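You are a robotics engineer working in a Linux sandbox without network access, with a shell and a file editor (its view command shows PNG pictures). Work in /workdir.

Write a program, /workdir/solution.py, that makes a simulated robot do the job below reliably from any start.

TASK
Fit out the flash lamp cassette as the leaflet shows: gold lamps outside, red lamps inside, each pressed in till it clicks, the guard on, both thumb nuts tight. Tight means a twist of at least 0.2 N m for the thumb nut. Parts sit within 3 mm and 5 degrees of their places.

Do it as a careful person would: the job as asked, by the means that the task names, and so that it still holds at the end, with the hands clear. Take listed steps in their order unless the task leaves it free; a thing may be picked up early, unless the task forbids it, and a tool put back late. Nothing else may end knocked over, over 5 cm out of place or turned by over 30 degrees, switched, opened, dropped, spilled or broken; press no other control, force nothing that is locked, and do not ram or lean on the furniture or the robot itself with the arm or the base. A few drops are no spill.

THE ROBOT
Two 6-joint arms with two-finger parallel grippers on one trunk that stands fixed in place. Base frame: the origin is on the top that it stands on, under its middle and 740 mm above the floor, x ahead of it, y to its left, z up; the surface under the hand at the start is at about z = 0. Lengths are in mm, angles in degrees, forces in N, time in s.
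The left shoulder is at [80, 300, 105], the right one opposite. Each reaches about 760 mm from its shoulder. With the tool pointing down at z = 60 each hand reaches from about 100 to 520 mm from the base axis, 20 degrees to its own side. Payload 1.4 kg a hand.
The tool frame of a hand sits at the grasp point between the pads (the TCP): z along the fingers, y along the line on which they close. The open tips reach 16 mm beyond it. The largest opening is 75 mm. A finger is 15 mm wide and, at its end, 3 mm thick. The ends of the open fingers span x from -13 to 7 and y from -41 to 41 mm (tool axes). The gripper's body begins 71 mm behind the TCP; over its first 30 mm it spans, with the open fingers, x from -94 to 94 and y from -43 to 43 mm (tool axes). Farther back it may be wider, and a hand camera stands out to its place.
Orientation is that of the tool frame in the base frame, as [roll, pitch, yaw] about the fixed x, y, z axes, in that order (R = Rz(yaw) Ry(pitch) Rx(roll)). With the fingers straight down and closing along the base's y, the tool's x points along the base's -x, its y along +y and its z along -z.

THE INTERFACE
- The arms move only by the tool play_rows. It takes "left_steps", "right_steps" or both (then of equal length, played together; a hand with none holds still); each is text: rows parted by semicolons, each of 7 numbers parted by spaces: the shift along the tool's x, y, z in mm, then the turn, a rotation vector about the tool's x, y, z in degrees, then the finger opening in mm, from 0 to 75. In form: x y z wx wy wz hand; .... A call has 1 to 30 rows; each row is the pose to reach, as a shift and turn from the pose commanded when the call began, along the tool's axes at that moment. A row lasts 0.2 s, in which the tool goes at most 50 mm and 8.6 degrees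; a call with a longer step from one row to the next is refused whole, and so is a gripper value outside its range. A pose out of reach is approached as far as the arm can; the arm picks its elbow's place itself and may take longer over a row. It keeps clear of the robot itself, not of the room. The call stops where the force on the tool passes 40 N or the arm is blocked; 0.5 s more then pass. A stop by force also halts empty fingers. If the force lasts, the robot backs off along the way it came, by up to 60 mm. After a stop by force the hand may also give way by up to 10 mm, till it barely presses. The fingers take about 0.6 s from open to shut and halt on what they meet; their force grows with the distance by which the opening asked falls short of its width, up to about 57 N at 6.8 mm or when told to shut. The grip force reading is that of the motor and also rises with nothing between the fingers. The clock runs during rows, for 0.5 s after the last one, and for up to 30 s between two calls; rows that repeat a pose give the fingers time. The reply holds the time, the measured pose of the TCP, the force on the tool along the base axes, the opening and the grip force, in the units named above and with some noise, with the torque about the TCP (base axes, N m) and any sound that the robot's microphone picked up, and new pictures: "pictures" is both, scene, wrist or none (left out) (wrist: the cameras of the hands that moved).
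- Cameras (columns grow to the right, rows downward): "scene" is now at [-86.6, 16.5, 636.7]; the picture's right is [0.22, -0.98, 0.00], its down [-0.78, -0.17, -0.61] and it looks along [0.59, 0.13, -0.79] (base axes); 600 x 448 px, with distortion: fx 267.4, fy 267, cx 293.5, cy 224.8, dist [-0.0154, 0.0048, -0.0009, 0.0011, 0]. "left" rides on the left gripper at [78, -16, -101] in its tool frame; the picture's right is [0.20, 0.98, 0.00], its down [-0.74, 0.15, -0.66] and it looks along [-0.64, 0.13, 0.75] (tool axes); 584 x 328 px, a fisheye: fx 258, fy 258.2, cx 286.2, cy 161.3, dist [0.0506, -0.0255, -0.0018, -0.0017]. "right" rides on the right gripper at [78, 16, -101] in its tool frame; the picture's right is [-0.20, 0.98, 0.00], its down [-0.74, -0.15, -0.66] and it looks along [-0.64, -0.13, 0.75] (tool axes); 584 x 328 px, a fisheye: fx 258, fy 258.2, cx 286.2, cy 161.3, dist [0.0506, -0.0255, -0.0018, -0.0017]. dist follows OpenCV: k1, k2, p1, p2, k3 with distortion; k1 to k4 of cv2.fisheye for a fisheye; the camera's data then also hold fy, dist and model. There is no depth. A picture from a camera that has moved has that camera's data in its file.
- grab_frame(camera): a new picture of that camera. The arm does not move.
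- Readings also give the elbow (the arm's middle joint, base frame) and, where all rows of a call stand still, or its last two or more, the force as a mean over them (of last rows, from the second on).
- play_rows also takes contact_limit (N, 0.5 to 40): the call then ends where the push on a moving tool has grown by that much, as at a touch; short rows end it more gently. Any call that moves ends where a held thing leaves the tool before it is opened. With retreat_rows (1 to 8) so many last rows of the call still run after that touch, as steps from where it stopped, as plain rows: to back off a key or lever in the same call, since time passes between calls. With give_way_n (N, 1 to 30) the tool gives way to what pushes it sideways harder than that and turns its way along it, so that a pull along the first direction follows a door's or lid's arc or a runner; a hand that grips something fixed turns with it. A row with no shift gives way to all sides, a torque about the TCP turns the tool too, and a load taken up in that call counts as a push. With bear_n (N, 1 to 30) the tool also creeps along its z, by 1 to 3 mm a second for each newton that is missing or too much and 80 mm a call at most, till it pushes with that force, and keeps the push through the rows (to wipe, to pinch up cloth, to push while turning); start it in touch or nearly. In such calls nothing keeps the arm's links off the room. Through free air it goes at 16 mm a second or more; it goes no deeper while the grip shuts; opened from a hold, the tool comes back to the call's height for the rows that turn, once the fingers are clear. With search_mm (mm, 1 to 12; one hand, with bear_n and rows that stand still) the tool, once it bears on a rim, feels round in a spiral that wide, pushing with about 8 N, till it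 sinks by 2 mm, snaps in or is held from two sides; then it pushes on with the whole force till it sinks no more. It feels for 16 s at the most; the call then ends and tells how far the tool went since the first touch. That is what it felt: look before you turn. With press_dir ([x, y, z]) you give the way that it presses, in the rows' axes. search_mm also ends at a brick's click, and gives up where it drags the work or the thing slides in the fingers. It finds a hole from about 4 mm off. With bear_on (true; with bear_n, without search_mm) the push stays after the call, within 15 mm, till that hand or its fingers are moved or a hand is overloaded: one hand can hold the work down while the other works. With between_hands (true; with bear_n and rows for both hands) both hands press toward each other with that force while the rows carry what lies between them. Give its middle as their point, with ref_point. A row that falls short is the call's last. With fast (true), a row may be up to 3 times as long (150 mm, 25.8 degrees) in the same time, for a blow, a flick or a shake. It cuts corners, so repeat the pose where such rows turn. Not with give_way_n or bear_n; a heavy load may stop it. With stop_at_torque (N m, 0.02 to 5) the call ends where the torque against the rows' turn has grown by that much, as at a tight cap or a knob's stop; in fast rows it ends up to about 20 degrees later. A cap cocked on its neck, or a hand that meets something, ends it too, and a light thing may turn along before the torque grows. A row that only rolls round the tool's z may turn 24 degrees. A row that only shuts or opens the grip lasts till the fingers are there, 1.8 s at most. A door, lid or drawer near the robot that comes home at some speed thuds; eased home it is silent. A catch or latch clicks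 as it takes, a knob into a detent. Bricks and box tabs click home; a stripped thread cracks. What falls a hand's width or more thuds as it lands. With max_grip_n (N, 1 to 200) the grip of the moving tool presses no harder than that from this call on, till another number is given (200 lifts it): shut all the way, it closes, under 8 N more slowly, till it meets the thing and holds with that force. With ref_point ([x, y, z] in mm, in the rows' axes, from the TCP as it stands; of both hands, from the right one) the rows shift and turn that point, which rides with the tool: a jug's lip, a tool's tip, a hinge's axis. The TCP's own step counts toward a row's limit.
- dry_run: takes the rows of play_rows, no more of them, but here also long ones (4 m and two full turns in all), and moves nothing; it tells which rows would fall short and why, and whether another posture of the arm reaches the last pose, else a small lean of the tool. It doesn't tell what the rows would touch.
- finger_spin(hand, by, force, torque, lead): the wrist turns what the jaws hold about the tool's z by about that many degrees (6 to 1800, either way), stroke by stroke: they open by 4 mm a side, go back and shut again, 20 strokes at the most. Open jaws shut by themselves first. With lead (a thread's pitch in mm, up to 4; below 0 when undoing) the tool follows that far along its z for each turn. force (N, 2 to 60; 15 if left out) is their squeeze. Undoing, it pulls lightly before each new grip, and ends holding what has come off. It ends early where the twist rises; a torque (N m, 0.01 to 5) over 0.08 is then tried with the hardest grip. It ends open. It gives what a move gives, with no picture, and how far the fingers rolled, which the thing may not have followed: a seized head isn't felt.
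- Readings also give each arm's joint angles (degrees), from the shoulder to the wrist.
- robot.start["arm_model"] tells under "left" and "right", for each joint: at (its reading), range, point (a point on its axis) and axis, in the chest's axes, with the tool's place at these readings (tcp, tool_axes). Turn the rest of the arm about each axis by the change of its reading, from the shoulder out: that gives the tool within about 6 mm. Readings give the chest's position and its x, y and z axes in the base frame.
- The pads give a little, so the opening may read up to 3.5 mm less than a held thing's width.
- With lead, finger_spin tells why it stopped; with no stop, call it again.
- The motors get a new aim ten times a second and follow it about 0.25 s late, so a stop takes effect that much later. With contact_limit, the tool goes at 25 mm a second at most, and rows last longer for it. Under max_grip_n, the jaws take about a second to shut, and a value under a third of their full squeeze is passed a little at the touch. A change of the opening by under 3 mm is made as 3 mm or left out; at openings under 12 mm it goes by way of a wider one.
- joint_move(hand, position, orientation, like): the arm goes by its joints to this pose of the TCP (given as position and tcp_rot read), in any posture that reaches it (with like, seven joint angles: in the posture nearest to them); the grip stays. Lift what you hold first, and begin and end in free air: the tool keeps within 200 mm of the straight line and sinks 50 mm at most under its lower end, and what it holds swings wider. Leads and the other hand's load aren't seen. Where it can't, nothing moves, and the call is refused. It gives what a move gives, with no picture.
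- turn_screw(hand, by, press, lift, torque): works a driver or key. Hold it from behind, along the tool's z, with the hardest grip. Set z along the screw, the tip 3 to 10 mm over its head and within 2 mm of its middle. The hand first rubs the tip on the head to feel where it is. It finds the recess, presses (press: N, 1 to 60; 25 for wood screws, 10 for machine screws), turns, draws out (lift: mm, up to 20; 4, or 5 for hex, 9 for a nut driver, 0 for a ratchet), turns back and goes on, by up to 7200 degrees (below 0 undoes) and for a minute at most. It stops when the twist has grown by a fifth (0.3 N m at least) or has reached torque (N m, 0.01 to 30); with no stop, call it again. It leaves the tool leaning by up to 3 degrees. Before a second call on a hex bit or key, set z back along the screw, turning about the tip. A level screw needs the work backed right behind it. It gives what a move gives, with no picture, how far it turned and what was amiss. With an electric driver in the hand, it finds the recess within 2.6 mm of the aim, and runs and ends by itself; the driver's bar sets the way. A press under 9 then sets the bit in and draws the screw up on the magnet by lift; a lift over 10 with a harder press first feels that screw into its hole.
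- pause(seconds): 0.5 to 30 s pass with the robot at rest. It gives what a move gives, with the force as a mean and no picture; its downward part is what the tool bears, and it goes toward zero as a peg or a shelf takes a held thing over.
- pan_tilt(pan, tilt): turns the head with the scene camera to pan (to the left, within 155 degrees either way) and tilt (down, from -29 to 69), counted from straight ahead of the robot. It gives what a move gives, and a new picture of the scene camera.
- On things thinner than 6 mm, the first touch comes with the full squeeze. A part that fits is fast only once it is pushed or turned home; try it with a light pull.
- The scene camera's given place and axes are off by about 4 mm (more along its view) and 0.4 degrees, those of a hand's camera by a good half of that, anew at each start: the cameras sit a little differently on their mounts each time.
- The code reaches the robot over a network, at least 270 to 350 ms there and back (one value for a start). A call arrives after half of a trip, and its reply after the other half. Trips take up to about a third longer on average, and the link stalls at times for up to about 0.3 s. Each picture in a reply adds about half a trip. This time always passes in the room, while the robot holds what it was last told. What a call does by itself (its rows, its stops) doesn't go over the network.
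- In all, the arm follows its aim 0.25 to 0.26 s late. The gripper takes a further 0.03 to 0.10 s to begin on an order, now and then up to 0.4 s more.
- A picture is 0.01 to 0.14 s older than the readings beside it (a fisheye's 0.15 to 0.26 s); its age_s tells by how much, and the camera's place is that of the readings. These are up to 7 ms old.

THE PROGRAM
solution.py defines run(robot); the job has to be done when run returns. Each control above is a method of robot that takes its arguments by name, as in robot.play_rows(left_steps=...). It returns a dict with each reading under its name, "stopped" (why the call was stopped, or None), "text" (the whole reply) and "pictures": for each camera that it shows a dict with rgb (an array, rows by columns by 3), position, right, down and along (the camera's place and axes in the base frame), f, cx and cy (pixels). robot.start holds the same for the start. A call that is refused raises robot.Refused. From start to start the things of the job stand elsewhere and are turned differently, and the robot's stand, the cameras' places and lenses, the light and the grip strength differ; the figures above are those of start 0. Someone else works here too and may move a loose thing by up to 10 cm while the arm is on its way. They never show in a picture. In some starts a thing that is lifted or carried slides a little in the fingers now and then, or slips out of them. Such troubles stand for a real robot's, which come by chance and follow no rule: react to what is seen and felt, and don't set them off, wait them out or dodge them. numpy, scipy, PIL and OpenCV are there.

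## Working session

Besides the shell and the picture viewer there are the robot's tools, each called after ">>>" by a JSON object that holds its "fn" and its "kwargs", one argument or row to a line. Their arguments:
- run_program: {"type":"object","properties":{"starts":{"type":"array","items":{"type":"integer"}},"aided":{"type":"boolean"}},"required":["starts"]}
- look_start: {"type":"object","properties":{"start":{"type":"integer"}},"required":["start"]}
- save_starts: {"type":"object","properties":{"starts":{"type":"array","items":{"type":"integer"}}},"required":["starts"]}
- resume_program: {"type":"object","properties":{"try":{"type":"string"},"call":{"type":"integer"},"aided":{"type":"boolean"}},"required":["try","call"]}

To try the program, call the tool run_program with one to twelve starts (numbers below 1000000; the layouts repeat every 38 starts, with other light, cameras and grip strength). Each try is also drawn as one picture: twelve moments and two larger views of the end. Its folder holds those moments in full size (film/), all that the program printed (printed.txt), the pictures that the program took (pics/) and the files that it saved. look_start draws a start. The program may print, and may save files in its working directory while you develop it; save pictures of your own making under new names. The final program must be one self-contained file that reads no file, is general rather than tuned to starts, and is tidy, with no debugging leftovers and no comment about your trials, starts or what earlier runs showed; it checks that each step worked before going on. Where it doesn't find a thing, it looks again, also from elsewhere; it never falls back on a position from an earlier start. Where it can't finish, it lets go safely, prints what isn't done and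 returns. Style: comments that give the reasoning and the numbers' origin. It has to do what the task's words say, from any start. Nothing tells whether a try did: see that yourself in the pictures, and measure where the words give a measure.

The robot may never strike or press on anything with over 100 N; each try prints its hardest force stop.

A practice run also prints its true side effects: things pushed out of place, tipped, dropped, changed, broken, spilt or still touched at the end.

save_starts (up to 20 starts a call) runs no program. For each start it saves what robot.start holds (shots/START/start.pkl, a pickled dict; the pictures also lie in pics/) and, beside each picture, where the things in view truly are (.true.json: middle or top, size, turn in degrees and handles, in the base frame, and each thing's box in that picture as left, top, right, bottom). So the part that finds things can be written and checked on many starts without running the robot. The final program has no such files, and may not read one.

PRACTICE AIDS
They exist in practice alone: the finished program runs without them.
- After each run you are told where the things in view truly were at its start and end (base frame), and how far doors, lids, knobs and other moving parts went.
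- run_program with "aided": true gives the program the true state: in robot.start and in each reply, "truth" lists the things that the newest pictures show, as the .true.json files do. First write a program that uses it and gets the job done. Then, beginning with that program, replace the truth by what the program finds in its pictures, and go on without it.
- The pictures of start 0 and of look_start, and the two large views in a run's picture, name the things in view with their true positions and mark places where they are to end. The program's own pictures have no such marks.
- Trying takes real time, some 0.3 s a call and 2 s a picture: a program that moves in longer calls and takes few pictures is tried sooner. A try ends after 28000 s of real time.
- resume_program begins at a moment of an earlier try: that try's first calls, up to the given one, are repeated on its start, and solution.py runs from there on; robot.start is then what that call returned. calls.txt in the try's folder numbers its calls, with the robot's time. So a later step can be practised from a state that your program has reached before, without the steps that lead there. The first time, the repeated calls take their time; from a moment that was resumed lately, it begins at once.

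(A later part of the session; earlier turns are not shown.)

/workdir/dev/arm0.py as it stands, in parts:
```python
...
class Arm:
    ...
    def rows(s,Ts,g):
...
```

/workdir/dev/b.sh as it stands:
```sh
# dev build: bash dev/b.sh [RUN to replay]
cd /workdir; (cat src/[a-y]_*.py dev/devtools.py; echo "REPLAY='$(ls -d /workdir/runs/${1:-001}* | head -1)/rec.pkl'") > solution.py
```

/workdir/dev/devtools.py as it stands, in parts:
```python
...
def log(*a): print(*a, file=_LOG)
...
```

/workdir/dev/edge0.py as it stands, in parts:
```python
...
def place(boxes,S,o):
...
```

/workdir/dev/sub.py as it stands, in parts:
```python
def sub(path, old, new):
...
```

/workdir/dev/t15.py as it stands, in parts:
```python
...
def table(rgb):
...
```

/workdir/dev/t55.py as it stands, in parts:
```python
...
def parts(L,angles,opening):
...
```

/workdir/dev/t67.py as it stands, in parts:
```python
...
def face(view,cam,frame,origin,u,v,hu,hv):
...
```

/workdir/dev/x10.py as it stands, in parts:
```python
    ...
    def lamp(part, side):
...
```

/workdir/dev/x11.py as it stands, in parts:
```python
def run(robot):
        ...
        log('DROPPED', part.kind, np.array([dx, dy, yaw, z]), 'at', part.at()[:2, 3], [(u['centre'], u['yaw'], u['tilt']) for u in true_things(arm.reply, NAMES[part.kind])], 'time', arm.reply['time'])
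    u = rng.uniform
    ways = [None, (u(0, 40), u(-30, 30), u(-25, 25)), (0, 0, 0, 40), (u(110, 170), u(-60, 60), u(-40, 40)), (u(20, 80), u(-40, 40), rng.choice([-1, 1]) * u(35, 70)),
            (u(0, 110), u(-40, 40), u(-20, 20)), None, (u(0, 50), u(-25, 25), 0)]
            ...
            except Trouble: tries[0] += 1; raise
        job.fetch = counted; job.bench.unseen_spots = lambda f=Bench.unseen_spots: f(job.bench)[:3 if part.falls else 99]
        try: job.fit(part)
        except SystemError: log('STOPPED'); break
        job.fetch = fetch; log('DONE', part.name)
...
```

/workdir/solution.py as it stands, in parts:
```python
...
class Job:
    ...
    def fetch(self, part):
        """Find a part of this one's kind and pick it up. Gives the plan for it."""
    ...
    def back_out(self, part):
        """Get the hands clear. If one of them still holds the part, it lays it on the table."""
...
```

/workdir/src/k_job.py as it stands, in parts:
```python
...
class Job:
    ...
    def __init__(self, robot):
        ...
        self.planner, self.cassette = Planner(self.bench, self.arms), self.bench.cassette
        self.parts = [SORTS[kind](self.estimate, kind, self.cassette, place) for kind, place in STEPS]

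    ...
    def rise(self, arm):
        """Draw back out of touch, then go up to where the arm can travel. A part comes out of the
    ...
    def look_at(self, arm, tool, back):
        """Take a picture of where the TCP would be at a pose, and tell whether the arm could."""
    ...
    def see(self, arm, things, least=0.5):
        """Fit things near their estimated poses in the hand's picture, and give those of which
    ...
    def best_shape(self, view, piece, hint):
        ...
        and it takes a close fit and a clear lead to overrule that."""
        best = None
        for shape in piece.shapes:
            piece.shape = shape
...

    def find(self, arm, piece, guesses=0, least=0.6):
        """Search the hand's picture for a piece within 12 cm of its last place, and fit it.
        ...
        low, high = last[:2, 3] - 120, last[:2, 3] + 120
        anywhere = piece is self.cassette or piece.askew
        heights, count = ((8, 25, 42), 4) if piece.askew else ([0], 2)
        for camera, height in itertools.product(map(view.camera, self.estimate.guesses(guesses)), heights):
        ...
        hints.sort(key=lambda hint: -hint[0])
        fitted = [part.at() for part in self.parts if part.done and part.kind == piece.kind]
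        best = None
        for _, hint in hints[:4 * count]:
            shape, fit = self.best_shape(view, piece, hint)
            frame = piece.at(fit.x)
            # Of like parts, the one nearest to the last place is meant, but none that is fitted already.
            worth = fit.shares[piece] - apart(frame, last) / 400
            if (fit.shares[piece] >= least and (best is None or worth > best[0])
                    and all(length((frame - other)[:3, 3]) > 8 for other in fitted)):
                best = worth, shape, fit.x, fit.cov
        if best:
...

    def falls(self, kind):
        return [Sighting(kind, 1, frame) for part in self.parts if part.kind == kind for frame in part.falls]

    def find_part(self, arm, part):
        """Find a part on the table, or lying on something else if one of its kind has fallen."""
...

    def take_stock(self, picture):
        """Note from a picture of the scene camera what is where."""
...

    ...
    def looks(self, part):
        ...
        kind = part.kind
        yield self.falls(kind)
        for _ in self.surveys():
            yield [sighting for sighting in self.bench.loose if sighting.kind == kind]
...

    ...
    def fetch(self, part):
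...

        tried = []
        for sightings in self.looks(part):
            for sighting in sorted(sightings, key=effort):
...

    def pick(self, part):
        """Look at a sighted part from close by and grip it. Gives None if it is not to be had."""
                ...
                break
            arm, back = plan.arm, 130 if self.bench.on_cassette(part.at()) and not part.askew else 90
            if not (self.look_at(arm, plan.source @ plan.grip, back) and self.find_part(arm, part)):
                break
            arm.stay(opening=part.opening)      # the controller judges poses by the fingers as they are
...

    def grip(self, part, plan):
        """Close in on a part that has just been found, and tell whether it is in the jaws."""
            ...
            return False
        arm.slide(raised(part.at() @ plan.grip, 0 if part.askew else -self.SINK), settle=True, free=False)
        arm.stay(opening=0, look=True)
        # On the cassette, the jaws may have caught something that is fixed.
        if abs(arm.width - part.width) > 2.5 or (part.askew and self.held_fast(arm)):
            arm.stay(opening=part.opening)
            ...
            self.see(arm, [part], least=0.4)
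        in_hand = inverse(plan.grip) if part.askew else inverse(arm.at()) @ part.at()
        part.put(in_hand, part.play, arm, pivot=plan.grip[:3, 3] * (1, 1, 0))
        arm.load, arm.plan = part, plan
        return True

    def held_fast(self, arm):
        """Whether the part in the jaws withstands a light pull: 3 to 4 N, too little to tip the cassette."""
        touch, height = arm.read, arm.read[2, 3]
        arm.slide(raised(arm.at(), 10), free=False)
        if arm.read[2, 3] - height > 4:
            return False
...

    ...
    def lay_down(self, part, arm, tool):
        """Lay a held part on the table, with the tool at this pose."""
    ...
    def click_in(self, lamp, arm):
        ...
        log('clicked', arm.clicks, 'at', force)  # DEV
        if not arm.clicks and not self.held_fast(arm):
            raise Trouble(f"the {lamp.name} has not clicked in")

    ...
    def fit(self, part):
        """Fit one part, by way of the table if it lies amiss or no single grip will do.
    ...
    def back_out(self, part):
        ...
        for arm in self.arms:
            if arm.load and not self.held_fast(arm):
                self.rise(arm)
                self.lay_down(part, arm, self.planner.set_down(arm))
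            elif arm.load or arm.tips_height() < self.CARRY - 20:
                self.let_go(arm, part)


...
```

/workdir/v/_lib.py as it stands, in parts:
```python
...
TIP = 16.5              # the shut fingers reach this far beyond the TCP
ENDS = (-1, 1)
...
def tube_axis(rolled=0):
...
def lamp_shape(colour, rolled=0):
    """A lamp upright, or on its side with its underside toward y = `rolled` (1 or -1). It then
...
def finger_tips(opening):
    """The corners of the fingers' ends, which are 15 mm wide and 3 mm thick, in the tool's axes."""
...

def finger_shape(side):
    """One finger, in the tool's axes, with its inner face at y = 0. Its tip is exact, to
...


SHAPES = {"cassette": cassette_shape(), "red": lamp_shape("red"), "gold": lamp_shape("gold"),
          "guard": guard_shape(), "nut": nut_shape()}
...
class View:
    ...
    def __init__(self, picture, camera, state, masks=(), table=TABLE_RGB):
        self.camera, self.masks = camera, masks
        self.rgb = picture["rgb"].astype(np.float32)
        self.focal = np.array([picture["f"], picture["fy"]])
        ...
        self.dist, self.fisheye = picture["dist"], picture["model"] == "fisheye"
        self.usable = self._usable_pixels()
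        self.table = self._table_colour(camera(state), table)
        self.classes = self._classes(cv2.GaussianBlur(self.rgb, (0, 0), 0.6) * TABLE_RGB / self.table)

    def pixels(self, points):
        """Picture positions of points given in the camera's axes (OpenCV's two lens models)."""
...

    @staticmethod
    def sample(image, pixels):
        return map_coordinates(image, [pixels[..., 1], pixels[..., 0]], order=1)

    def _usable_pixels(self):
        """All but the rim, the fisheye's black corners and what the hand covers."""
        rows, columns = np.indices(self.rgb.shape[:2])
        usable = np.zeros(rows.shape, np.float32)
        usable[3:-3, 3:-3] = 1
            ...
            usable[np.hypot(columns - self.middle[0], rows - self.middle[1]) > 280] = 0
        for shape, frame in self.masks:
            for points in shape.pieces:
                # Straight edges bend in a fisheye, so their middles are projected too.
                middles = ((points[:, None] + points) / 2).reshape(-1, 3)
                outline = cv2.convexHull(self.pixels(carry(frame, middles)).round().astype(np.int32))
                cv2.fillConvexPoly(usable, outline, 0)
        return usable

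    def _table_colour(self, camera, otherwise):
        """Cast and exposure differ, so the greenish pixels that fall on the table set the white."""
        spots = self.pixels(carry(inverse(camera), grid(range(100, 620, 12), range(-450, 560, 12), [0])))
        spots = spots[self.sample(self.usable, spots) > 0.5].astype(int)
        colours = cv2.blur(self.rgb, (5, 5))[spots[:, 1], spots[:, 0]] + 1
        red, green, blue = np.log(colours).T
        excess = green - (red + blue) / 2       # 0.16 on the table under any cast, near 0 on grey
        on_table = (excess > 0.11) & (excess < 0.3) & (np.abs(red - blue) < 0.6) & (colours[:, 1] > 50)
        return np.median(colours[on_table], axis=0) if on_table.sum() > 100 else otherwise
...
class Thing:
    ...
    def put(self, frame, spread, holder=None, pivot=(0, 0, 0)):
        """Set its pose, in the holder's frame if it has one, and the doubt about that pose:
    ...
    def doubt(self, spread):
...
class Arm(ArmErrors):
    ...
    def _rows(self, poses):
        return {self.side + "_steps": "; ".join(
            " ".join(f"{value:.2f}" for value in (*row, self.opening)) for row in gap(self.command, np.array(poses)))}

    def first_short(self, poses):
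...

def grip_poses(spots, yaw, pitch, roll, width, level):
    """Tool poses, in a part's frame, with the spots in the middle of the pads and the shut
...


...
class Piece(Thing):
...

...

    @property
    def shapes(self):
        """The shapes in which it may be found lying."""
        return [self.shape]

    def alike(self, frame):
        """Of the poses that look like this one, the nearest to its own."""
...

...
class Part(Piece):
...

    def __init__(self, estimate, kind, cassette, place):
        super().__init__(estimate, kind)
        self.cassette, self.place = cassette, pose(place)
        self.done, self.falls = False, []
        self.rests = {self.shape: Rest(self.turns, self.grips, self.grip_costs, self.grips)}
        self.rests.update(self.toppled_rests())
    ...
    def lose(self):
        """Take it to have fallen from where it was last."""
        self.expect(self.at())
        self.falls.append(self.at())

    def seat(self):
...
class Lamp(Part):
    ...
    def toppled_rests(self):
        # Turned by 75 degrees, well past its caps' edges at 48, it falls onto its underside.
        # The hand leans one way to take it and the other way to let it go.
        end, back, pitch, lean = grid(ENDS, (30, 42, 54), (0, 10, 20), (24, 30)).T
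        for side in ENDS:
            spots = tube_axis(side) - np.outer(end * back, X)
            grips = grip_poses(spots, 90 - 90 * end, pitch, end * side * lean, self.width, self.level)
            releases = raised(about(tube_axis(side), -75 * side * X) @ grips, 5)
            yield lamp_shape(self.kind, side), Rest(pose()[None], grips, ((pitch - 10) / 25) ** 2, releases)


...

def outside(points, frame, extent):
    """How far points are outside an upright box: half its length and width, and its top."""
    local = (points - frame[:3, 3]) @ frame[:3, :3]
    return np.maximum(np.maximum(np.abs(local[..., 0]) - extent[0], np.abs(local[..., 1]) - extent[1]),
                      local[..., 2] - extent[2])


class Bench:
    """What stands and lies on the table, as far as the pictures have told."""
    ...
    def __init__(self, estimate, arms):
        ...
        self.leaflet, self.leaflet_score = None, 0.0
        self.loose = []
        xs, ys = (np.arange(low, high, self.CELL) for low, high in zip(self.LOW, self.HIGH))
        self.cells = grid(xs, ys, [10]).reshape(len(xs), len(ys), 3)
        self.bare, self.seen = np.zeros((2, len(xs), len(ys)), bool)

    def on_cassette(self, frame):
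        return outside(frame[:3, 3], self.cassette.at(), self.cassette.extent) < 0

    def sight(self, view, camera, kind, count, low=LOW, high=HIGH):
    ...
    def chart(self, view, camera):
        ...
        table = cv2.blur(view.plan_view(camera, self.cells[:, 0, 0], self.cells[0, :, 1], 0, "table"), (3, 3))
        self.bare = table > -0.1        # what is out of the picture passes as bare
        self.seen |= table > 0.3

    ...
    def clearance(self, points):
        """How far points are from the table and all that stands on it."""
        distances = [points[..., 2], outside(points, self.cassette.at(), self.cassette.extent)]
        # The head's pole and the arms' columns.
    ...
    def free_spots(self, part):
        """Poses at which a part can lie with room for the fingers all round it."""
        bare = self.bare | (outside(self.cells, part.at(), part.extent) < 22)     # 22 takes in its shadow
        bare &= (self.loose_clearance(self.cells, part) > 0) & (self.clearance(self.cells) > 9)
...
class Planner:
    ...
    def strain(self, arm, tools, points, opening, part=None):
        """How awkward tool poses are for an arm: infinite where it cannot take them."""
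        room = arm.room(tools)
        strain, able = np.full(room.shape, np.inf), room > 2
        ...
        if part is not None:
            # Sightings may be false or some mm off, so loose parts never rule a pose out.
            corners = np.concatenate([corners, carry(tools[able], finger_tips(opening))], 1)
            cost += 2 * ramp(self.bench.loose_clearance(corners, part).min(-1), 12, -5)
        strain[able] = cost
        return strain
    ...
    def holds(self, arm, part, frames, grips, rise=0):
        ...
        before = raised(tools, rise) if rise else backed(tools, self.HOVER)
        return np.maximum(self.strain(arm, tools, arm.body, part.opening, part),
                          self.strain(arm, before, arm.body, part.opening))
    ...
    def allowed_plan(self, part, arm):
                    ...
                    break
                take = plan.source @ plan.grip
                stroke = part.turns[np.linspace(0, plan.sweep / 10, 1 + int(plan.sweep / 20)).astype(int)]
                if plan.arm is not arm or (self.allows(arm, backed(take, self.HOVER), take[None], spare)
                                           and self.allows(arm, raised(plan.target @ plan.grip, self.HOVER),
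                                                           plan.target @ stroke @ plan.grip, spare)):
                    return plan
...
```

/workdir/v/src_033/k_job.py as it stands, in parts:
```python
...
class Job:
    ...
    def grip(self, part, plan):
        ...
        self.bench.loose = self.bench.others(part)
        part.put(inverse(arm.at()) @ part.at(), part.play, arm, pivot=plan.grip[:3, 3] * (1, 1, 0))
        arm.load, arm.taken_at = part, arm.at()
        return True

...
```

```bash
cd /workdir && cp -r src v/src_034 && cat > /tmp/e.py <<'P'
exec(open('/workdir/dev/sub.py').read())
# 1. rotation vectors past half a turn
sub('g_','''        return {self.side + "_steps": "; ".join(
            " ".join(f"{value:.2f}" for value in (*row, self.opening)) for row in gap(self.command, np.array(poses)))}
''','''        rows = gap(self.command, np.array(poses))
        for before, turned in zip(rows[:, 3:], rows[1:, 3:]):
            if length(turned - before) > 180:       # past half a turn, it has to go on growing
                turned -= 360 * unit(turned)
        return {self.side + "_steps": "; ".join(
            " ".join(f"{value:.2f}" for value in (*row, self.opening)) for row in rows)}
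''')
# 2. fingers against the cassette
sub('b_','''def finger_shape(side):''','''def finger_backs(opening):
    """Corners on the fingers' outer sides, 25 and 55 mm from their ends."""
    return np.concatenate([grid((back, 6), (-opening / 2 - thick, opening / 2 + thick), [TIP - far])
                           for far, back, thick in ((25, -26, 8), (55, -54, 22))])


def finger_shape(side):''')
sub('j_','''            # Sightings may be false or some mm off, so loose parts never rule a pose out.
            corners = np.concatenate([corners, carry(tools[able], finger_tips(opening))], 1)
            cost += 2 * ramp(self.bench.loose_clearance(corners, part).min(-1), 12, -5)
''','''            # Sightings may be false or some mm off, so a part's neighbours never rule a pose out.
            tips, backs = (carry(tools[able], points(opening)) for points in (finger_tips, finger_backs))
            cost += 2 * ramp(self.bench.loose_clearance(np.concatenate([corners, tips], 1), part).min(-1), 12, -5)
            cost += 2 * ramp(self.bench.cassette.distance(np.concatenate([backs, tips], 1)).min(-1), 6, -3)
''')
sub('j_','''        """How awkward tool poses are for an arm: infinite where it cannot take them."""''',
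'''        """How awkward tool poses are for an arm: infinite where it cannot take them.
        If they hold a `part` on the table, the fingers need room beside it too."""''')
sub('j_','self.strain(arm, tools, arm.body, part.opening, part),','self.strain(arm, tools, arm.body, part.opening, None if rise else part),')
sub('j_','''                take = plan.source @ plan.grip
''','''                take, leave = plan.source @ plan.grip, plan.target @ plan.grip
                over = (raised if plan.home else backed)(leave, self.HOVER)
''')
sub('j_','''                                           and self.allows(arm, raised(plan.target @ plan.grip, self.HOVER),
                                                           plan.target @ stroke @ plan.grip, spare)):''','''                                           and self.allows(arm, over, plan.target @ stroke @ plan.grip, spare)):''')
outside='''def outside(points, frame, extent):
    """How far points are outside an upright box: half its length and width, and its top."""
    local = (points - frame[:3, 3]) @ frame[:3, :3]
    return np.maximum(np.maximum(np.abs(local[..., 0]) - extent[0], np.abs(local[..., 1]) - extent[1]),
                      local[..., 2] - extent[2])


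'''
sub('i_',outside,'')
sub('h_','def grip_poses(',outside+'def grip_poses(')
sub('h_','''    def alike(self, frame):''','''    def distance(self, points):
        return outside(points, self.at(), self.extent)

    def alike(self, frame):''')
sub('i_','''        return outside(frame[:3, 3], self.cassette.at(), self.cassette.extent) < 0
''','''        return self.cassette.distance(frame[:3, 3]) < 0

    def at_cassette(self, part):
        """Whether a part may be touching the cassette."""
        return self.cassette.distance(carry(part.at(), part.corners())).min() < 10
''')
sub('i_','[points[..., 2], outside(points, self.cassette.at(), self.cassette.extent)]','[points[..., 2], self.cassette.distance(points)]')
sub('i_','(outside(self.cells, part.at(), part.extent) < 22)','(part.distance(self.cells) < 22)')
# bare table is remembered
sub('i_','''        self.bare, self.seen = np.zeros((2, len(xs), len(ys)), bool)
''','''        self.seen = np.zeros((len(xs), len(ys)), bool)
        self.bare = ~self.seen      # what has never been in a picture passes as bare
''')
sub('i_','''        self.bare = table > -0.1        # what is out of the picture passes as bare
''','''        self.bare = np.where(np.abs(table) > 0.1, table > 0, self.bare)
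''')
sub('i_','''        self.loose = []
''','''        self.loose = []
        self.mislaid = {}       # by kind, where a part has fallen or was put aside after a mishap
''')
# 3. mislaid parts
sub('h_','''    def __init__(self, estimate, kind, cassette, place):
        super().__init__(estimate, kind)
        self.cassette, self.place = cassette, pose(place)
        self.done, self.falls = False, []
''','''    def __init__(self, estimate, kind, bench, place):
        super().__init__(estimate, kind)
        self.bench, self.cassette, self.place = bench, bench.cassette, pose(place)
        self.done = self.overturned = False
''')
sub('h_','''    @property
    def shapes(self):
        return list(self.rests)
''','''    @property
    def shapes(self):
        # Of two that look alike, the first is believed. What lies askew is just taken as it comes.
        return [SHAPES[self.kind]] if self.askew else list(self.rests)[::-1 if self.overturned else 1]
''')
sub('h_','''        """Take it to have fallen from where it was last."""
        self.expect(self.at())
        self.falls.append(self.at())
''','''        """Take it to lie somewhere below where it was last, and note that place."""
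        self.expect(self.at())
        self.bench.mislaid[self.kind] = self.at()
''')
sub('h_','''        # Turned by 75 degrees, well past its caps' edges at 48, it falls onto its underside.
        # The hand leans one way to take it and the other way to let it go.
        end, back, pitch, lean = grid(ENDS, (30, 42, 54), (0, 10, 20), (24, 30)).T
        for side in ENDS:
            spots = tube_axis(side) - np.outer(end * back, X)
            grips = grip_poses(spots, 90 - 90 * end, pitch, end * side * lean, self.width, self.level)
            releases = raised(about(tube_axis(side), -75 * side * X) @ grips, 5)
            yield lamp_shape(self.kind, side), Rest(pose()[None], grips, ((pitch - 10) / 25) ** 2, releases)
''','''        # It may lie on either side, or upside down, when it looks as it does upright. Turned by
        # 75 degrees, well past its caps' edges at 48, it falls onto their next face.
        # The hand leans one way to take it and the other way to let it go.
        end, back, pitch, lean = grid(ENDS, (30, 42, 54), (0, 10, 20), (24, 30)).T
        for rolled, side in ((-1, -1), (1, 1), (0, 1)):
            spots = tube_axis(rolled) - np.outer(end * back, X)
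            grips = grip_poses(spots, 90 - 90 * end, pitch, end * side * lean, self.width, self.level)
            releases = raised(about(tube_axis(rolled), -75 * side * X) @ grips, 5)
            turns = pose()[None] if rolled else self.turns
            yield lamp_shape(self.kind, rolled), Rest(turns, grips, ((pitch - 10) / 25) ** 2, releases)
''')
sub('c_','''        self.camera, self.masks = camera, masks
''','''        self.camera = camera
''')
sub('c_','''        self.usable = self._usable_pixels()
''','''        self.usable = self._usable_pixels()
        for shape, frame in masks:
            self.hide(shape, frame)
''')
sub('c_','''"""All but the rim, the fisheye's black corners and what the hand covers."""''','''"""All but the rim and the fisheye's black corners."""''')
sub('c_','''        for shape, frame in self.masks:
            for points in shape.pieces:
                # Straight edges bend in a fisheye, so their middles are projected too.
                middles = ((points[:, None] + points) / 2).reshape(-1, 3)
                outline = cv2.convexHull(self.pixels(carry(frame, middles)).round().astype(np.int32))
                cv2.fillConvexPoly(usable, outline, 0)
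        return usable
''','''        return usable

    def hide(self, shape, frame):
        """Make no use of the pixels that a shape covers at this pose in the camera's axes."""
        for points in shape.pieces:
            # Straight edges bend in a fisheye, so their middles are projected too.
            middles = ((points[:, None] + points) / 2).reshape(-1, 3)
            outline = cv2.convexHull(self.pixels(carry(frame, middles)).round().astype(np.int32))
            cv2.fillConvexPoly(self.usable, outline, 0)
''')
sub('k_','SORTS[kind](self.estimate, kind, self.cassette, place)','SORTS[kind](self.estimate, kind, self.bench, place)')
sub('k_','''        anywhere = piece is self.cassette or piece.askew
''','''        for fitted in self.parts:
            if fitted.done and fitted.kind == piece.kind:
                view.hide(fitted.shape, inverse(view.camera(self.estimate.x)) @ fitted.at())
        anywhere = piece is self.cassette or piece.askew
''')
sub('k_','''        fitted = [part.at() for part in self.parts if part.done and part.kind == piece.kind]
        best = None
''','''        best = None
''')
sub('k_','''            frame = piece.at(fit.x)
            # Of like parts, the one nearest to the last place is meant, but none that is fitted already.
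            worth = fit.shares[piece] - apart(frame, last) / 400
            if (fit.shares[piece] >= least and (best is None or worth > best[0])
                    and all(length((frame - other)[:3, 3]) > 8 for other in fitted)):
''','''            worth = fit.shares[piece] - apart(piece.at(fit.x), last) / 400      # of like parts, the nearest
            if fit.shares[piece] >= least and (best is None or worth > best[0]):
''')
s=open('/workdir/src/k_job.py').read()
a=s.index('    def falls(self'); b=s.index('    def take_stock')
s=s[:a]+'''    def find_part(self, arm, part, mislaid):
        """Find a part on the table. A mislaid one may also lie on the cassette or lean on it."""
        def found(askew, least):
            part.expect(last, askew)
            part.doubt(MOVED)
            return self.find(arm, part, least=least)

        last = part.at()
        if mislaid:
            self.see(arm, self.cassette.marks())    # tells where in the picture the fitted parts are
            if found(True, 0.7) and self.bench.at_cassette(part):
                log('  askew', carry(part.at(), part.pins).ravel())  # DEV
                return True
        return found(False, 0.6)

'''+s[b:]
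open('/workdir/src/k_job.py','w').write(s)
sub('k_','''        yield self.falls(kind)
''','')
sub('k_','''        tried = []
        for sightings in''','''        if part.kind in self.bench.mislaid:
            part.expect(self.bench.mislaid[part.kind])
            if plan := self.pick(part, mislaid=True):
                del self.bench.mislaid[part.kind]
                return plan
        tried = []
        for sightings in''')
sub('k_','def pick(self, part):','def pick(self, part, mislaid=False):')
sub('k_','''            arm, back = plan.arm, 130 if self.bench.on_cassette(part.at()) and not part.askew else 90
            if not (self.look_at(arm, plan.source @ plan.grip, back) and self.find_part(arm, part)):
''','''            arm, back = plan.arm, 130 if mislaid else 90
            if not (self.look_at(arm, plan.source @ plan.grip, back) and self.find_part(arm, part, mislaid)):
''')
sub('k_','''        arm.slide(raised(part.at() @ plan.grip, 0 if part.askew else -self.SINK), settle=True, free=False)
''','''        depth = 10 if part.askew else self.SINK     # off the table, its height is known less well
        arm.slide(raised(part.at() @ plan.grip, -depth), settle=True, free=False)
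''')
sub('k_','(part.askew and self.held_fast(arm))','(part.askew and self.held_fast(arm, part))')
sub('k_','''        in_hand = inverse(plan.grip) if part.askew else inverse(arm.at()) @ part.at()
        part.put(in_hand, part.play, arm, pivot=plan.grip[:3, 3] * (1, 1, 0))
        arm.load, arm.plan = part, plan
''','''        part.put(inverse(arm.at()) @ part.at(), part.play, arm, pivot=plan.grip[:3, 3] * (1, 1, 0))
        arm.load, arm.plan, part.overturned = part, plan, False
''')
sub('k_','''    def held_fast(self, arm):
        """Whether the part in the jaws withstands a light pull: 3 to 4 N, too little to tip the cassette."""
        touch, height = arm.read, arm.read[2, 3]
        arm.slide(raised(arm.at(), 10), free=False)
''','''    @staticmethod
    def held_fast(arm, part):
        """Whether the part in the jaws withstands a light pull: 3 to 4 N, too little to tip the cassette."""
        if part.kind == "guard":
            return False    # nothing holds it till the nuts are on, but its weight would feel so
        touch, height = arm.read, arm.read[2, 3]
        arm.slide(raised(arm.at(), 10), settle=True, free=False)
''')
sub('k_','''        if not arm.clicks and not self.held_fast(arm):
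''','''        if not arm.clicks and not self.held_fast(arm, lamp):
            lamp.overturned = True      # the clips take it only the right way up
''')
sub('k_','''            if arm.load and not self.held_fast(arm):
                self.rise(arm)
                self.lay_down(part, arm, self.planner.set_down(arm))
''','''            if arm.load and not self.held_fast(arm, part):
                self.rise(arm)
                self.lay_down(part, arm, self.planner.set_down(arm))
                part.lose()
''')
P
python3 /tmp/e.py && grep -n "masks" src/*.py; sed -n 46,115p src/a_geometry.py; cat src/f_arm.py
```

```text
src/c_vision.py:10:    state, the camera's pose. `masks` are (shape, pose in the camera's axes) of the hand."""
src/c_vision.py:12:    def __init__(self, picture, camera, state, masks=(), table=TABLE_RGB):
src/c_vision.py:19:        for shape, frame in masks:
def flat_pose(x, y, z, yaw):
    return pose([x, y, z], turn(Z * yaw))


def inverse(frame):
    return np.linalg.inv(frame)


def carry(frame, points):
    """Points (n x 3) given in a frame, seen from outside that frame."""
    return points @ np.swapaxes(frame[..., :3, :3], -1, -2) + frame[..., None, :3, 3]


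def nudge(six):
    """Pose from a shift and a rotation vector."""
    six = np.asarray(six, float)
    return pose(six[..., :3], turn(six[..., 3:]))


def gap(start, end):
    """Shift and rotation vector that lead from one pose to another, in the first one's axes."""
    step = inverse(start) @ end
    vector = Rotation.from_matrix(step[..., :3, :3].reshape(-1, 3, 3)).as_rotvec(degrees=True)
    return np.concatenate([step[..., :3, 3], vector.reshape(step.shape[:-2] + (3,))], -1)


def apart(one, other):
    """The level distance between two poses."""
    return length((one - other)[..., :2, 3])


def about(point, vector):
    """The motion that turns the world by a rotation vector about a point."""
    return pose(point, turn(vector)) @ pose(-np.asarray(point, float))


def raised(frame, height):
    return pose(np.multiply.outer(height, Z)) @ frame


def backed(tool, distance):
    """A tool pose drawn back along the fingers."""
    return tool @ pose(np.multiply.outer(distance, -Z))


def hand_pose(place, yaw, pitch=0.0, roll=0.0):
    """Fingers down and the camera looking toward `yaw`; then the tips swung that way by
    `pitch` and to the left by `roll`."""
    swing = turn(np.multiply.outer(yaw, Z)) @ turn(np.multiply.outer(roll, X)) @ turn(np.multiply.outer(pitch, -Y))
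    return pose(place, swing @ np.diag([-1.0, 1, -1]))


def heading(vector):
    return np.degrees(np.arctan2(vector[..., 1], vector[..., 0]))


def length(vector):
    return np.linalg.norm(vector, axis=-1)


def unit(vector):
    return vector / (length(vector)[..., None] + 1e-9)


def ramp(value, zero, one):
    return np.clip((value - zero) / (one - zero), 0, 1)


def grid(*axes):
    return np.array(list(itertools.product(*axes)), float)


# ---------------------------------------------------------------- an arm

# The hand cameras' usual places in the tool's axes: shift and rotation vector.
MOUNTS = {"left": (78.27, -16.11, -100.57, -34.34, -27.97, 74.70),
          "right": (78.04, 16.29, -100.92, -29.51, -36.26, 96.82)}
SLACK = np.array([0.6, 0.6, 0.6, 0.15, 0.15, 0.15])     # what the error model leaves unexplained


class ArmErrors:
    """Where an arm's tool and camera truly are, given its readings."""

    def __init__(self, start, side, estimate):
        self.side, self.estimate, self.linkage = side, estimate, Linkage(start, side)
        self.offsets = estimate.add([3, 3, 3, 4, 3, 3])
        self.sag = estimate.add([0, 0.04, 0.05, 0.3, 0.3, 0], [0, 0.05, 0.05, 0.45, 0.45, 0])   # degrees per N m
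        self.lash = estimate.add([0.06], -0.1)      # the base joint's link trails its motor
        self.stand = estimate.add([8, 4, 3, 0.6, 0.8, 0])
        self.mount = estimate.add([2, 2, 2, 0.25, 0.25, 0.25])
        self.slack = estimate.add(SLACK)
        self.fingers = [Thing(estimate, "finger", FINGERS[end]) for end in ENDS]
        self.angles, self.table = None, TABLE_RGB

    def note(self, reply, command=None):
        """Take a reply's readings. The command tells which way the base joint is being drawn."""
        self.read = pose(reply[self.side + "_position"],
                         Rotation.from_euler("xyz", reply[self.side + "_tcp_rot"], degrees=True).as_matrix())
        self.width = reply[self.side + "_gripper_width"]
        angles = self.linkage.solve(self.read)
        lag = 0 if command is None else self.linkage.solve(command)[0] - angles[0]
        self.pull = np.clip(np.nan_to_num(lag) / 0.15, -1, 1)
        if self.angles is not None:
            keep = np.exp(-length(angles - self.angles) / 60)
            self.estimate.loosen(self.slack, SLACK * np.sqrt(1 - keep ** 2), keep)
        self.angles, self.torques = angles, self.linkage.weight_torques(angles)
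        for end, finger in zip(ENDS, self.fingers):
            finger.put(pose(Y * end * self.width / 2), np.zeros(6), self)

    def _stand(self, x):
        return pose(self.linkage.foot) @ nudge(x[..., self.stand]) @ pose(-self.linkage.foot)

    def _joint_errors(self, x, torques):
        return x[..., self.offsets] + x[..., self.sag] * torques + x[..., self.lash] * self.pull * np.eye(6)[0]

    def at(self, x=None, angles=None):
        """The tool's true pose now, or roughly what it would be at other joint readings."""
        x = self.estimate.x if x is None else x
        angles = self.angles if angles is None else angles
        tool = self.linkage.forward(angles + self._joint_errors(x, self.torques))
        return self._stand(x) @ tool @ nudge(x[..., self.slack])

    def foot(self):
        """Where the arm's column truly stands."""
        return self.linkage.foot + self.estimate.x[self.stand][:3]

    def tips_height(self, x=None):
        return carry(self.at(x), finger_tips(self.width))[..., 2].min(-1)

    def camera(self, x):
        return self.at(x) @ nudge(MOUNTS[self.side]) @ nudge(x[..., self.mount])

    def view(self, picture):
        x = self.estimate.x
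        into_camera = inverse(self.camera(x))
        view = View(picture, self.camera, x, [(f.shape, into_camera @ f.at()) for f in self.fingers], self.table)
        self.table = view.table
        self.estimate.loosen(self.slack, SLACK / 4)
        return view
```

```bash
cd /workdir && python3 - <<'P'
s=open('dev/x11.py').read()
s=s.replace("[:3 if part.falls else 99]","[:3 if part.kind in job.bench.mislaid else 99]")
s=s.replace("    u = rng.uniform\n",'''    def overturn(part):
        part.overturned = True
        plan = job.fetch(part); job.rise(plan.arm); job.lay_down(part, plan.arm, plan.target @ plan.grip); part.lose()
        fp = job.find_part
        def swapped(arm, p, mislaid):
            r = fp(arm, p, mislaid); i = p.shapes.index(p.shape); log('SWAP', i)
            if i in (1, 2): p.shape = p.shapes[3 - i]
            return r
        job.find_part = swapped; see = job.see
        job.see = lambda arm, things, least=.5: see(arm, things, .3)
        plan = job.fetch(part); job.find_part, job.see = fp, see
        job.rise(plan.arm); job.lay_down(part, plan.arm, plan.target @ plan.grip); part.lose(); log('OVERTURNED')
    u = rng.uniform
''')
s=s.replace("        if way:\n","        if part is job.parts[0]:\n            try: overturn(part)\n            except job.mishaps as t: log('OVERTURN FAILED', t)\n        if way:\n")
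s=s.replace("except SystemError: log('STOPPED'); break","except (SystemError, Trouble): log('STOPPED'); job.back_out(part); break")
open('dev/x11.py','w').write(s)
P
export OMP_NUM_THREADS=1; cp v/f1.txt v/f1_old.txt; cp v/f2.txt v/f2_old.txt; (python3 dev/fake2.py $(seq 0 18) > v/f1.txt 2>&1 & python3 dev/fake2.py $(seq 19 37) > v/f2.txt 2>&1; wait) ; diff <(cat v/f1_old.txt v/f2_old.txt | cut -d' ' -f1-4) <(cat v/f1.txt v/f2.txt | cut -d' ' -f1-4); cat v/f1.txt v/f2.txt | grep -vc " ok "; cat v/f[12].txt | awk '{print $NF}' | sort -n | tail -2
bash dev/b.sh 022 && cat dev/x11.py >> solution.py
```

```text
5c5
< 4 ok calls 236
---
> 4 ok calls 238
0
7
7
```

>>> {"fn": "run_program", "kwargs": {
  "starts": [1,14,12,17],
  "aided": true
}}

```text
start 1: the program ran to its end; ended at 1688 s after 652 calls; force stops 1, the hardest at 40 N; side effects: none; picture: runs/035_start1/film.png
truly, at the start (base frame, mm): lamp cassette middle [401.0, 215.0, 27.0], turned -93.0 degrees; lamp guard middle [426.0, 592.0, 10.0], turned 164.0 degrees; quartz lamp middle [298.0, -230.0, 9.0], turned -110.0 degrees; quartz lamp middle [176.0, 46.0, 9.0], turned 94.0 degrees; quartz lamp middle [380.0, -115.0, 9.0], turned -89.0 degrees; quartz lamp middle [557.0, 163.0, 9.0], turned 91.0 degrees; quartz lamp middle [472.0, -88.0, 9.0], turned -121.0 degrees; thumb nut middle [310.0, 398.0, 9.0], turned 104.0 degrees; thumb nut middle [228.0, 288.0, 9.0], turned 106.0 degrees; terminal block middle [666.0, -358.0, 12.0], turned 98.0 degrees; terminal block middle [718.0, -350.0, 12.0], turned 91.0 degrees; leaflet middle [704.0, 120.0, 133.0], turned -96.0 degrees; parts bin middle [719.0, -360.0, 38.0], turned -86.0 degrees; terminal block middle [770.0,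 -366.0, 12.0], turned 97.0 degrees
truly, at the end (base frame, mm): lamp cassette middle [401.0, 215.0, 27.0], turned -93.0 degrees; lamp guard middle [400.0, 214.0, 50.0], turned 87.0 degrees; quartz lamp middle [476.0, 210.0, 24.0], turned -94.0 degrees; quartz lamp middle [401.0, 215.0, 24.0], turned -94.0 degrees; quartz lamp middle [438.0, 213.0, 24.0], turned -94.0 degrees; quartz lamp middle [363.0, 217.0, 24.0], turned 86.0 degrees; quartz lamp middle [325.0, 219.0, 24.0], turned -93.0 degrees; thumb nut middle [393.0, 90.0, 53.0], turned -141.0 degrees; thumb nut middle [371.0, 311.0, 46.0], turned -28.0 degrees
Trying again: the red lamp has not clicked in.
Trying again: the left arm was stopped in row 5 (left hand): the force on the tool passed its limit at 40 N (the readings are from after the stop); the commanded pose is now the measured one.
Trying again: the gold lamp has not clicked in.
Trying again: no thumb nut was found within reach.
Trying again: no thumb nut was found within reach.

start 14: the program ran to its end; ended at 1481 s after 539 calls; force stops 0; side effects: none; picture: runs/035_start14/film.png
truly, at the start (base frame, mm): lamp cassette middle [385.0, 21.0, 27.0], turned -85.0 degrees; lamp guard middle [309.0, 326.0, 10.0], turned -90.0 degrees; quartz lamp middle [332.0, -329.0, 9.0], turned -97.0 degrees; quartz lamp middle [191.0, -415.0, 9.0], turned 46.0 degrees; quartz lamp middle [392.0, -274.0, 9.0], turned -89.0 degrees; quartz lamp middle [495.0, -363.0, 9.0], turned -91.0 degrees; quartz lamp middle [549.0, -265.0, 9.0], turned -94.0 degrees; thumb nut middle [133.0, 93.0, 9.0], turned 3.0 degrees; thumb nut middle [215.0, 70.0, 9.0], turned -171.0 degrees; terminal block middle [666.0, -558.0, 12.0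], turned 98.0 degrees; terminal block middle [666.0, 559.0, 12.0], turned 95.0 degrees; leaflet middle [696.0, 1.0, 133.0], turned -89.0 degrees; terminal block middle [718.0, -550.0, 12.0], turned 91.0 degrees; parts bin middle [719.0, -560.0, 38.0], turned -86.0 degrees; terminal block middle [719.0, 565.0, 12.0], turned 92.0 degrees; parts bin middle [719.0, 560.0, 38.0], turned -86.0 degrees
truly, at the end (base frame, mm): lamp cassette middle [385.0, 21.0, 27.0], turned -85.0 degrees; lamp guard middle [385.0, 22.0, 50.0], turned -86.0 degrees; quartz lamp middle [460.0, 27.0, 24.0], turned -86.0 degrees; quartz lamp middle [347.0, 18.0, 24.0], turned 95.0 degrees; quartz lamp middle [423.0, 24.0, 24.0], turned -86.0 degrees; quartz lamp middle [385.0, 21.0, 24.0], turned 95.0 degrees; quartz lamp middle [309.0, 15.0, 24.0], turned -86.0 degrees; thumb nut middle [395.0, -104.0, 53.0], turned 112.0 degrees; thumb nut middle [375.0, 146.0, 53.0], turned -17.0 degrees

start 12: the program ran to its end; ended at 1587 s after 638 calls; force stops 0; side effects: none; picture: runs/035_start12/film.png
truly, at the start (base frame, mm): lamp cassette middle [328.0, 115.0, 27.0], turned 90.0 degrees; lamp guard middle [341.0, 446.0, 10.0], turned -23.0 degrees; quartz lamp middle [226.0, -300.0, 9.0], turned -48.0 degrees; quartz lamp middle [284.0, -70.0, 9.0], turned -6.0 degrees; quartz lamp middle [373.0, -250.0, 9.0], turned -75.0 degrees; quartz lamp middle [570.0, -218.0, 9.0], turned 55.0 degrees; quartz lamp middle [456.0, -164.0, 9.0], turned -94.0 degrees; thumb nut middle [109.0, 175.0, 9.0], turned 13.0 degrees; thumb nut middle [123.0, 44.0, 9.0], turned 94.0 degrees; leaflet middle [676.0, 174.0, 133.0], turned -90.0 degrees; parts bin middle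 [719.0, -460.0, 38.0], turned -86.0 degrees
truly, at the end (base frame, mm): lamp cassette middle [328.0, 115.0, 27.0], turned 90.0 degrees; lamp guard middle [328.0, 114.0, 50.0], turned -90.0 degrees; quartz lamp middle [404.0, 115.0, 24.0], turned -90.0 degrees; quartz lamp middle [328.0, 115.0, 24.0], turned -90.0 degrees; quartz lamp middle [366.0, 115.0, 24.0], turned 90.0 degrees; quartz lamp middle [290.0, 115.0, 24.0], turned 90.0 degrees; quartz lamp middle [252.0, 115.0, 24.0], turned -90.0 degrees; thumb nut middle [336.0, 188.0, 39.0], turned 144.0 degrees; thumb nut middle [328.0, -10.0, 53.0], turned 83.0 degrees
Trying again: the red lamp has not clicked in.
Trying again: the thumb nut is not between the fingers.
Trying again: the thumb nut is not where it should be.
Trying again: no thumb nut was found within reach.
Trying again: no thumb nut was found within reach.

start 17: the program ran to its end; ended at 1440 s after 473 calls; force stops 0; side effects: none; picture: runs/035_start17/film.png
truly, at the start (base frame, mm): lamp cassette middle [259.0, -47.0, 27.0], turned -178.0 degrees; lamp guard middle [418.0, 340.0, 10.0], turned -108.0 degrees; quartz lamp middle [433.0, -305.0, 9.0], turned -86.0 degrees; quartz lamp middle [192.0, -371.0, 9.0], turned 126.0 degrees; quartz lamp middle [321.0, -326.0, 9.0], turned -77.0 degrees; quartz lamp middle [641.0, -254.0, 9.0], turned -113.0 degrees; quartz lamp middle [488.0, -1.0, 9.0], turned -79.0 degrees; thumb nut middle [215.0, 382.0, 9.0], turned 152.0 degrees; thumb nut middle [156.0, 112.0, 9.0], turned 131.0 degrees; leaflet middle [691.0, 118.0, 133.0], turned -86.0 degrees; terminal block middle [666.0, 559.0, 12.0], turned 95.0 degrees; terminal block middle [666.0, -558.0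, 12.0], turned 98.0 degrees; terminal block middle [718.0, -550.0, 12.0], turned 91.0 degrees; terminal block middle [719.0, 565.0, 12.0], turned 92.0 degrees; parts bin middle [719.0, 560.0, 38.0], turned -86.0 degrees; parts bin middle [719.0, -560.0, 38.0], turned -86.0 degrees
truly, at the end (base frame, mm): lamp cassette middle [259.0, -47.0, 27.0], turned -178.0 degrees; lamp guard middle [418.0, 340.0, 10.0], turned -108.0 degrees; quartz lamp middle [434.0, -305.0, 9.0], turned -87.0 degrees; quartz lamp middle [403.0, -308.0, 8.0], turned -92.0 degrees; quartz lamp middle [259.0, -47.0, 24.0], turned 2.0 degrees; quartz lamp middle [260.0, -85.0, 24.0], turned 2.0 degrees; quartz lamp middle [488.0, -1.0, 9.0], turned -79.0 degrees; thumb nut middle [215.0, 382.0, 9.0], turned 152.0 degrees; thumb nut middle [156.0, 112.0, 9.0], turned 131.0 degrees; terminal block middle [666.0, 559.0, 12.0], turned 95.0 degrees
Trying again: the red lamp has not clicked in.
Trying again: the red lamp has slipped out of the fingers.
Trying again: no red lamp was found within reach.
Trying again: no red lamp was found within reach.
```

```bash
cd /workdir; for s in 17 1; do echo "=== $s"; grep -nE "^(DROP|PLAN|NO PLAN|TROUBLE|DONE|STOPPED|  askew|clicked|OVERTURN|SWAP)" runs/035_start$s/log.txt | sed -E "s/\{.*\}//; s/\[\(.*//" | cut -c1-135 | head -75; done; grep -c refused runs/035_start*/log.txt
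```

```text
=== 17
45:PLAN red right RELAY cost 1.7 TOPPLED [-0.3 -0.4 -0.9] [ 0.7  0.  -0.7] [ 193.3 -370.4] -> [ 301.9 -399.5]
72:SWAP 1
74:PLAN red right RELAY cost 1.7 TOPPLED [-0.3 -0.3 -0.9] [ 0.8  0.  -0.6] [ 304.5 -403.8] -> [ 400.5 -359.9]
89:OVERTURNED
103:PLAN red right home cost 0.0  [ 406.2 -364.7] -> [252.7 -43.9] 0.0
138:clicked 0 at 36
140:TROUBLE the red lamp has not clicked in
163:PLAN red right RELAY cost 1.7 TOPPLED [ 0.4 -0.1 -0.9] [ 0.8  0.2 -0.6] [ 401.6 -358.2] -> [ 401.9 -300. ]
186:PLAN red right home cost 0.0  [ 319.9 -321.5] -> [251.3 -43.2] 0.0
220:clicked 1 at 15
224:DONE red lamp
232:NO PLAN
237:PLAN red right home cost 0.6  [ 637.5 -240.6] -> [253.1 -80.9] 0.0
252:DROPPED red [19.2 14.8 23.2 85. ] at [ 253.6 -107.4] 
265:  askew [ 170.1 -155.8   25.7  342.2  -62.6   36.3]
267:PLAN red left RELAY cost 3.8 TOPPLED [ 0.2  0.1 -1. ] [ 0.1 -0.1 -1. ] [ 256.1 -109.2] -> [280. 140.]
288:PLAN red left home cost 1.3  [280.7 141.1] -> [253.2 -81.2] 0.0
296:TROUBLE the red lamp has slipped out of the fingers
310:PLAN red right home cost 1.0  [274.5 144.3] -> [253.5 -81.2] 0.0
337:clicked 1 at 12
341:DONE red lamp
349:NO PLAN
483:NO PLAN
553:DROP FAILED no red lamp was found within reach
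561:NO PLAN
718:NO PLAN
765:TROUBLE no red lamp was found within reach
773:NO PLAN
932:NO PLAN
979:TROUBLE no red lamp was found within reach
980:STOPPED
=== 1
44:PLAN red left RELAY cost 1.7 TOPPLED [-0.5 -0.2 -0.9] [ 0.7  0.  -0.7] [171.   45.9] -> [221.9  60.5]
67:SWAP 1
69:PLAN red left RELAY cost 1.9 TOPPLED [-0.3 -0.4 -0.9] [ 0.8  0.1 -0.6] [222.7  60.7] -> [260.4  40.3]
84:OVERTURNED
97:PLAN red left home cost 0.0  [264.6  42.4] -> [393.9 218.6] 0.0
132:clicked 0 at 36
134:TROUBLE the red lamp has not clicked in
156:PLAN red left RELAY cost 1.7 TOPPLED [ 0.4 -0.1 -0.9] [ 0.5 -0.6 -0.6] [261.4  39.3] -> [241.  -81.7]
178:PLAN red right RELAY cost 2.2 TOPPLED [-0.1  0.4 -0.9] [ 0.7 -0.2 -0.6] [239.9 -85.1] -> [260.4 -60.3]
184:PLAN red right RELAY cost 1.7 TOPPLED [-0.1  0.4 -0.9] [ 0.7 -0.2 -0.6] [233.6 -82.2] -> [260.4 -60.3]
193:PLAN red right RELAY cost 1.7 TOPPLED [-0.1  0.4 -0.9] [ 0.8  0.2 -0.6] [229.    1.3] -> [240.5  80. ]
215:PLAN red left home cost 0.0  [240.1  79.1] -> [393.9 220.7] 0.0
247:clicked 1 at 18
251:DONE red lamp
259:PLAN red left home cost 0.0  [ 385. -110.] -> [431.8 220. ] 0.0
278:DROPPED red [ 0  0  0 40] at [431.4 218.8] 
293:  askew [433.4 320.1  28.  428.9 124.2  26.6]
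295:PLAN red left RELAY cost 3.7 TOPPLED [-0.  -0.2 -1. ] [-0.  -0.2 -1. ] [431.2 222.1] -> [240. 140.]
316:PLAN red left home cost 0.0  [239.8 140.2] -> [431.6 220.1] 0.0
348:clicked 1 at 18
352:DONE red lamp
360:PLAN red left home cost 0.1  [552.6 175.3] -> [355.6 222.1] 0.0
375:DROPPED red [43.5 -6.3 67.1 85. ] at [315.6 240.3] 
390:  askew [185.2 216.1   8.  379.1 223.7  35.4]
392:PLAN red left RELAY cost 1.7 TOPPLED [ 0.3 -0.1 -0.9] [ 0.1 -0.2 -1. ] [282.1 219.9] -> [220. 140.]
413:PLAN red left RELAY cost 1.8 TOPPLED [ 0.4 -0.3 -0.9] [-0.6 -0.5 -0.6] [221.5 139.9] -> [159.5  39.9]
435:PLAN red left home cost 0.0  [162.   38.1] -> [355.8 221.8] 0.0
464:clicked 1 at 18
468:DONE red lamp
476:PLAN gold left home cost 0.2  [ 308.3 -227.7] -> [470.  219.8] 0.0
491:DROPPED gold [169.4 -56.   22.   85. ] at [314.3 307.6] 
500:  askew [225.2 381.4   6.  296.8 200.3  28. ]
502:PLAN gold left RELAY cost 1.8 TOPPLED [ 0.1 -0.2 -1. ] [-0.  -0.1 -1. ] [261.  290.8] -> [200. 160.]
513:TROUBLE the left arm was stopped in row 5 (left hand): the force on the tool passed its limit at 40 N (the readings are from after 
532:PLAN gold left home cost 0.1  [200.1 339.7] -> [470.2 219.8] 0.0
576:clicked 0 at 36
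578:TROUBLE the gold lamp has not clicked in
597:PLAN gold left RELAY cost 1.8 TOPPLED [-0.3  0.4 -0.9] [-0.6 -0.5 -0.6] [200.7 359.1] -> [158.3  39. ]
619:PLAN gold left RELAY cost 1.7 TOPPLED [ 0.4  0.  -0.9] [ 0.5 -0.6 -0.6] [160.4  36.8] -> [260.3 -20.4]
641:PLAN gold left home cost 0.0  [263.  -25.3] -> [470.1 220.9] 0.0
669:clicked 1 at 15
673:DONE gold lamp
681:PLAN gold right home cost 0.4  [473.9 -80.1] -> [317.9 223.6] 0.0
696:DROPPED gold [ 7.  23.1  6.6 85. ] at [333.8 206.9] 
706:  askew [332.3 114.3  49.3 317.3 309.2  35.2]
708:PLAN gold left RELAY cost 3.7 TOPPLED [-0.2 -0.3 -0.9] [ 0.  -0.2 -1. ] [324.8 211.7] -> [240.  80.]
729:PLAN gold left RELAY cost 1.7 TOPPLED [ 0.5 -0.  -0.9] [-0.4 -0.6 -0.7] [243.6  77.6] -> [159.6  39.6]
751:PLAN gold left home cost 0.0  [161.2  37.5] -> [318.  223.1] 0.0
787:clicked 1 at 21
791:DONE gold lamp
800:PLAN guard left home cost 2.0  [404.6 599.9] -> [393.7 222. ] 0.0
815:DROPPED guard [ 5.3 13.9  1.1 85. ] at [385.7 211.5] 
831:  askew [385.1 335.8  51.9 386.   85.8  52.7]
833:PLAN guard left RELAY cost 3.6 TOPPLED [ 0. -0. -1.] [ 0.   0.1 -1. ] [385.5 210.8] -> [240. -40.]
854:PLAN guard left home cost 2.0  [238.5 -42.6] -> [393.7 221.9] 0.0
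882:DONE guard
890:PLAN nut left home cost 0.0  [295.9 401.8] -> [391.6  96.7] 190.0
989:DONE thumb nut
997:PLAN nut left home cost 0.0  [216.9 293.1] -> [395.6 346.5] 190.0
1012:DROPPED nut [28.9  6.3  0.  85. ] at [367.9 335.8] 
1037:TROUBLE no thumb nut was found within reach
1062:TROUBLE no thumb nut was found within reach
1063:STOPPED
runs/035_start1/log.txt:0
runs/035_start12/log.txt:61
runs/035_start14/log.txt:0
runs/035_start17/log.txt:0
```

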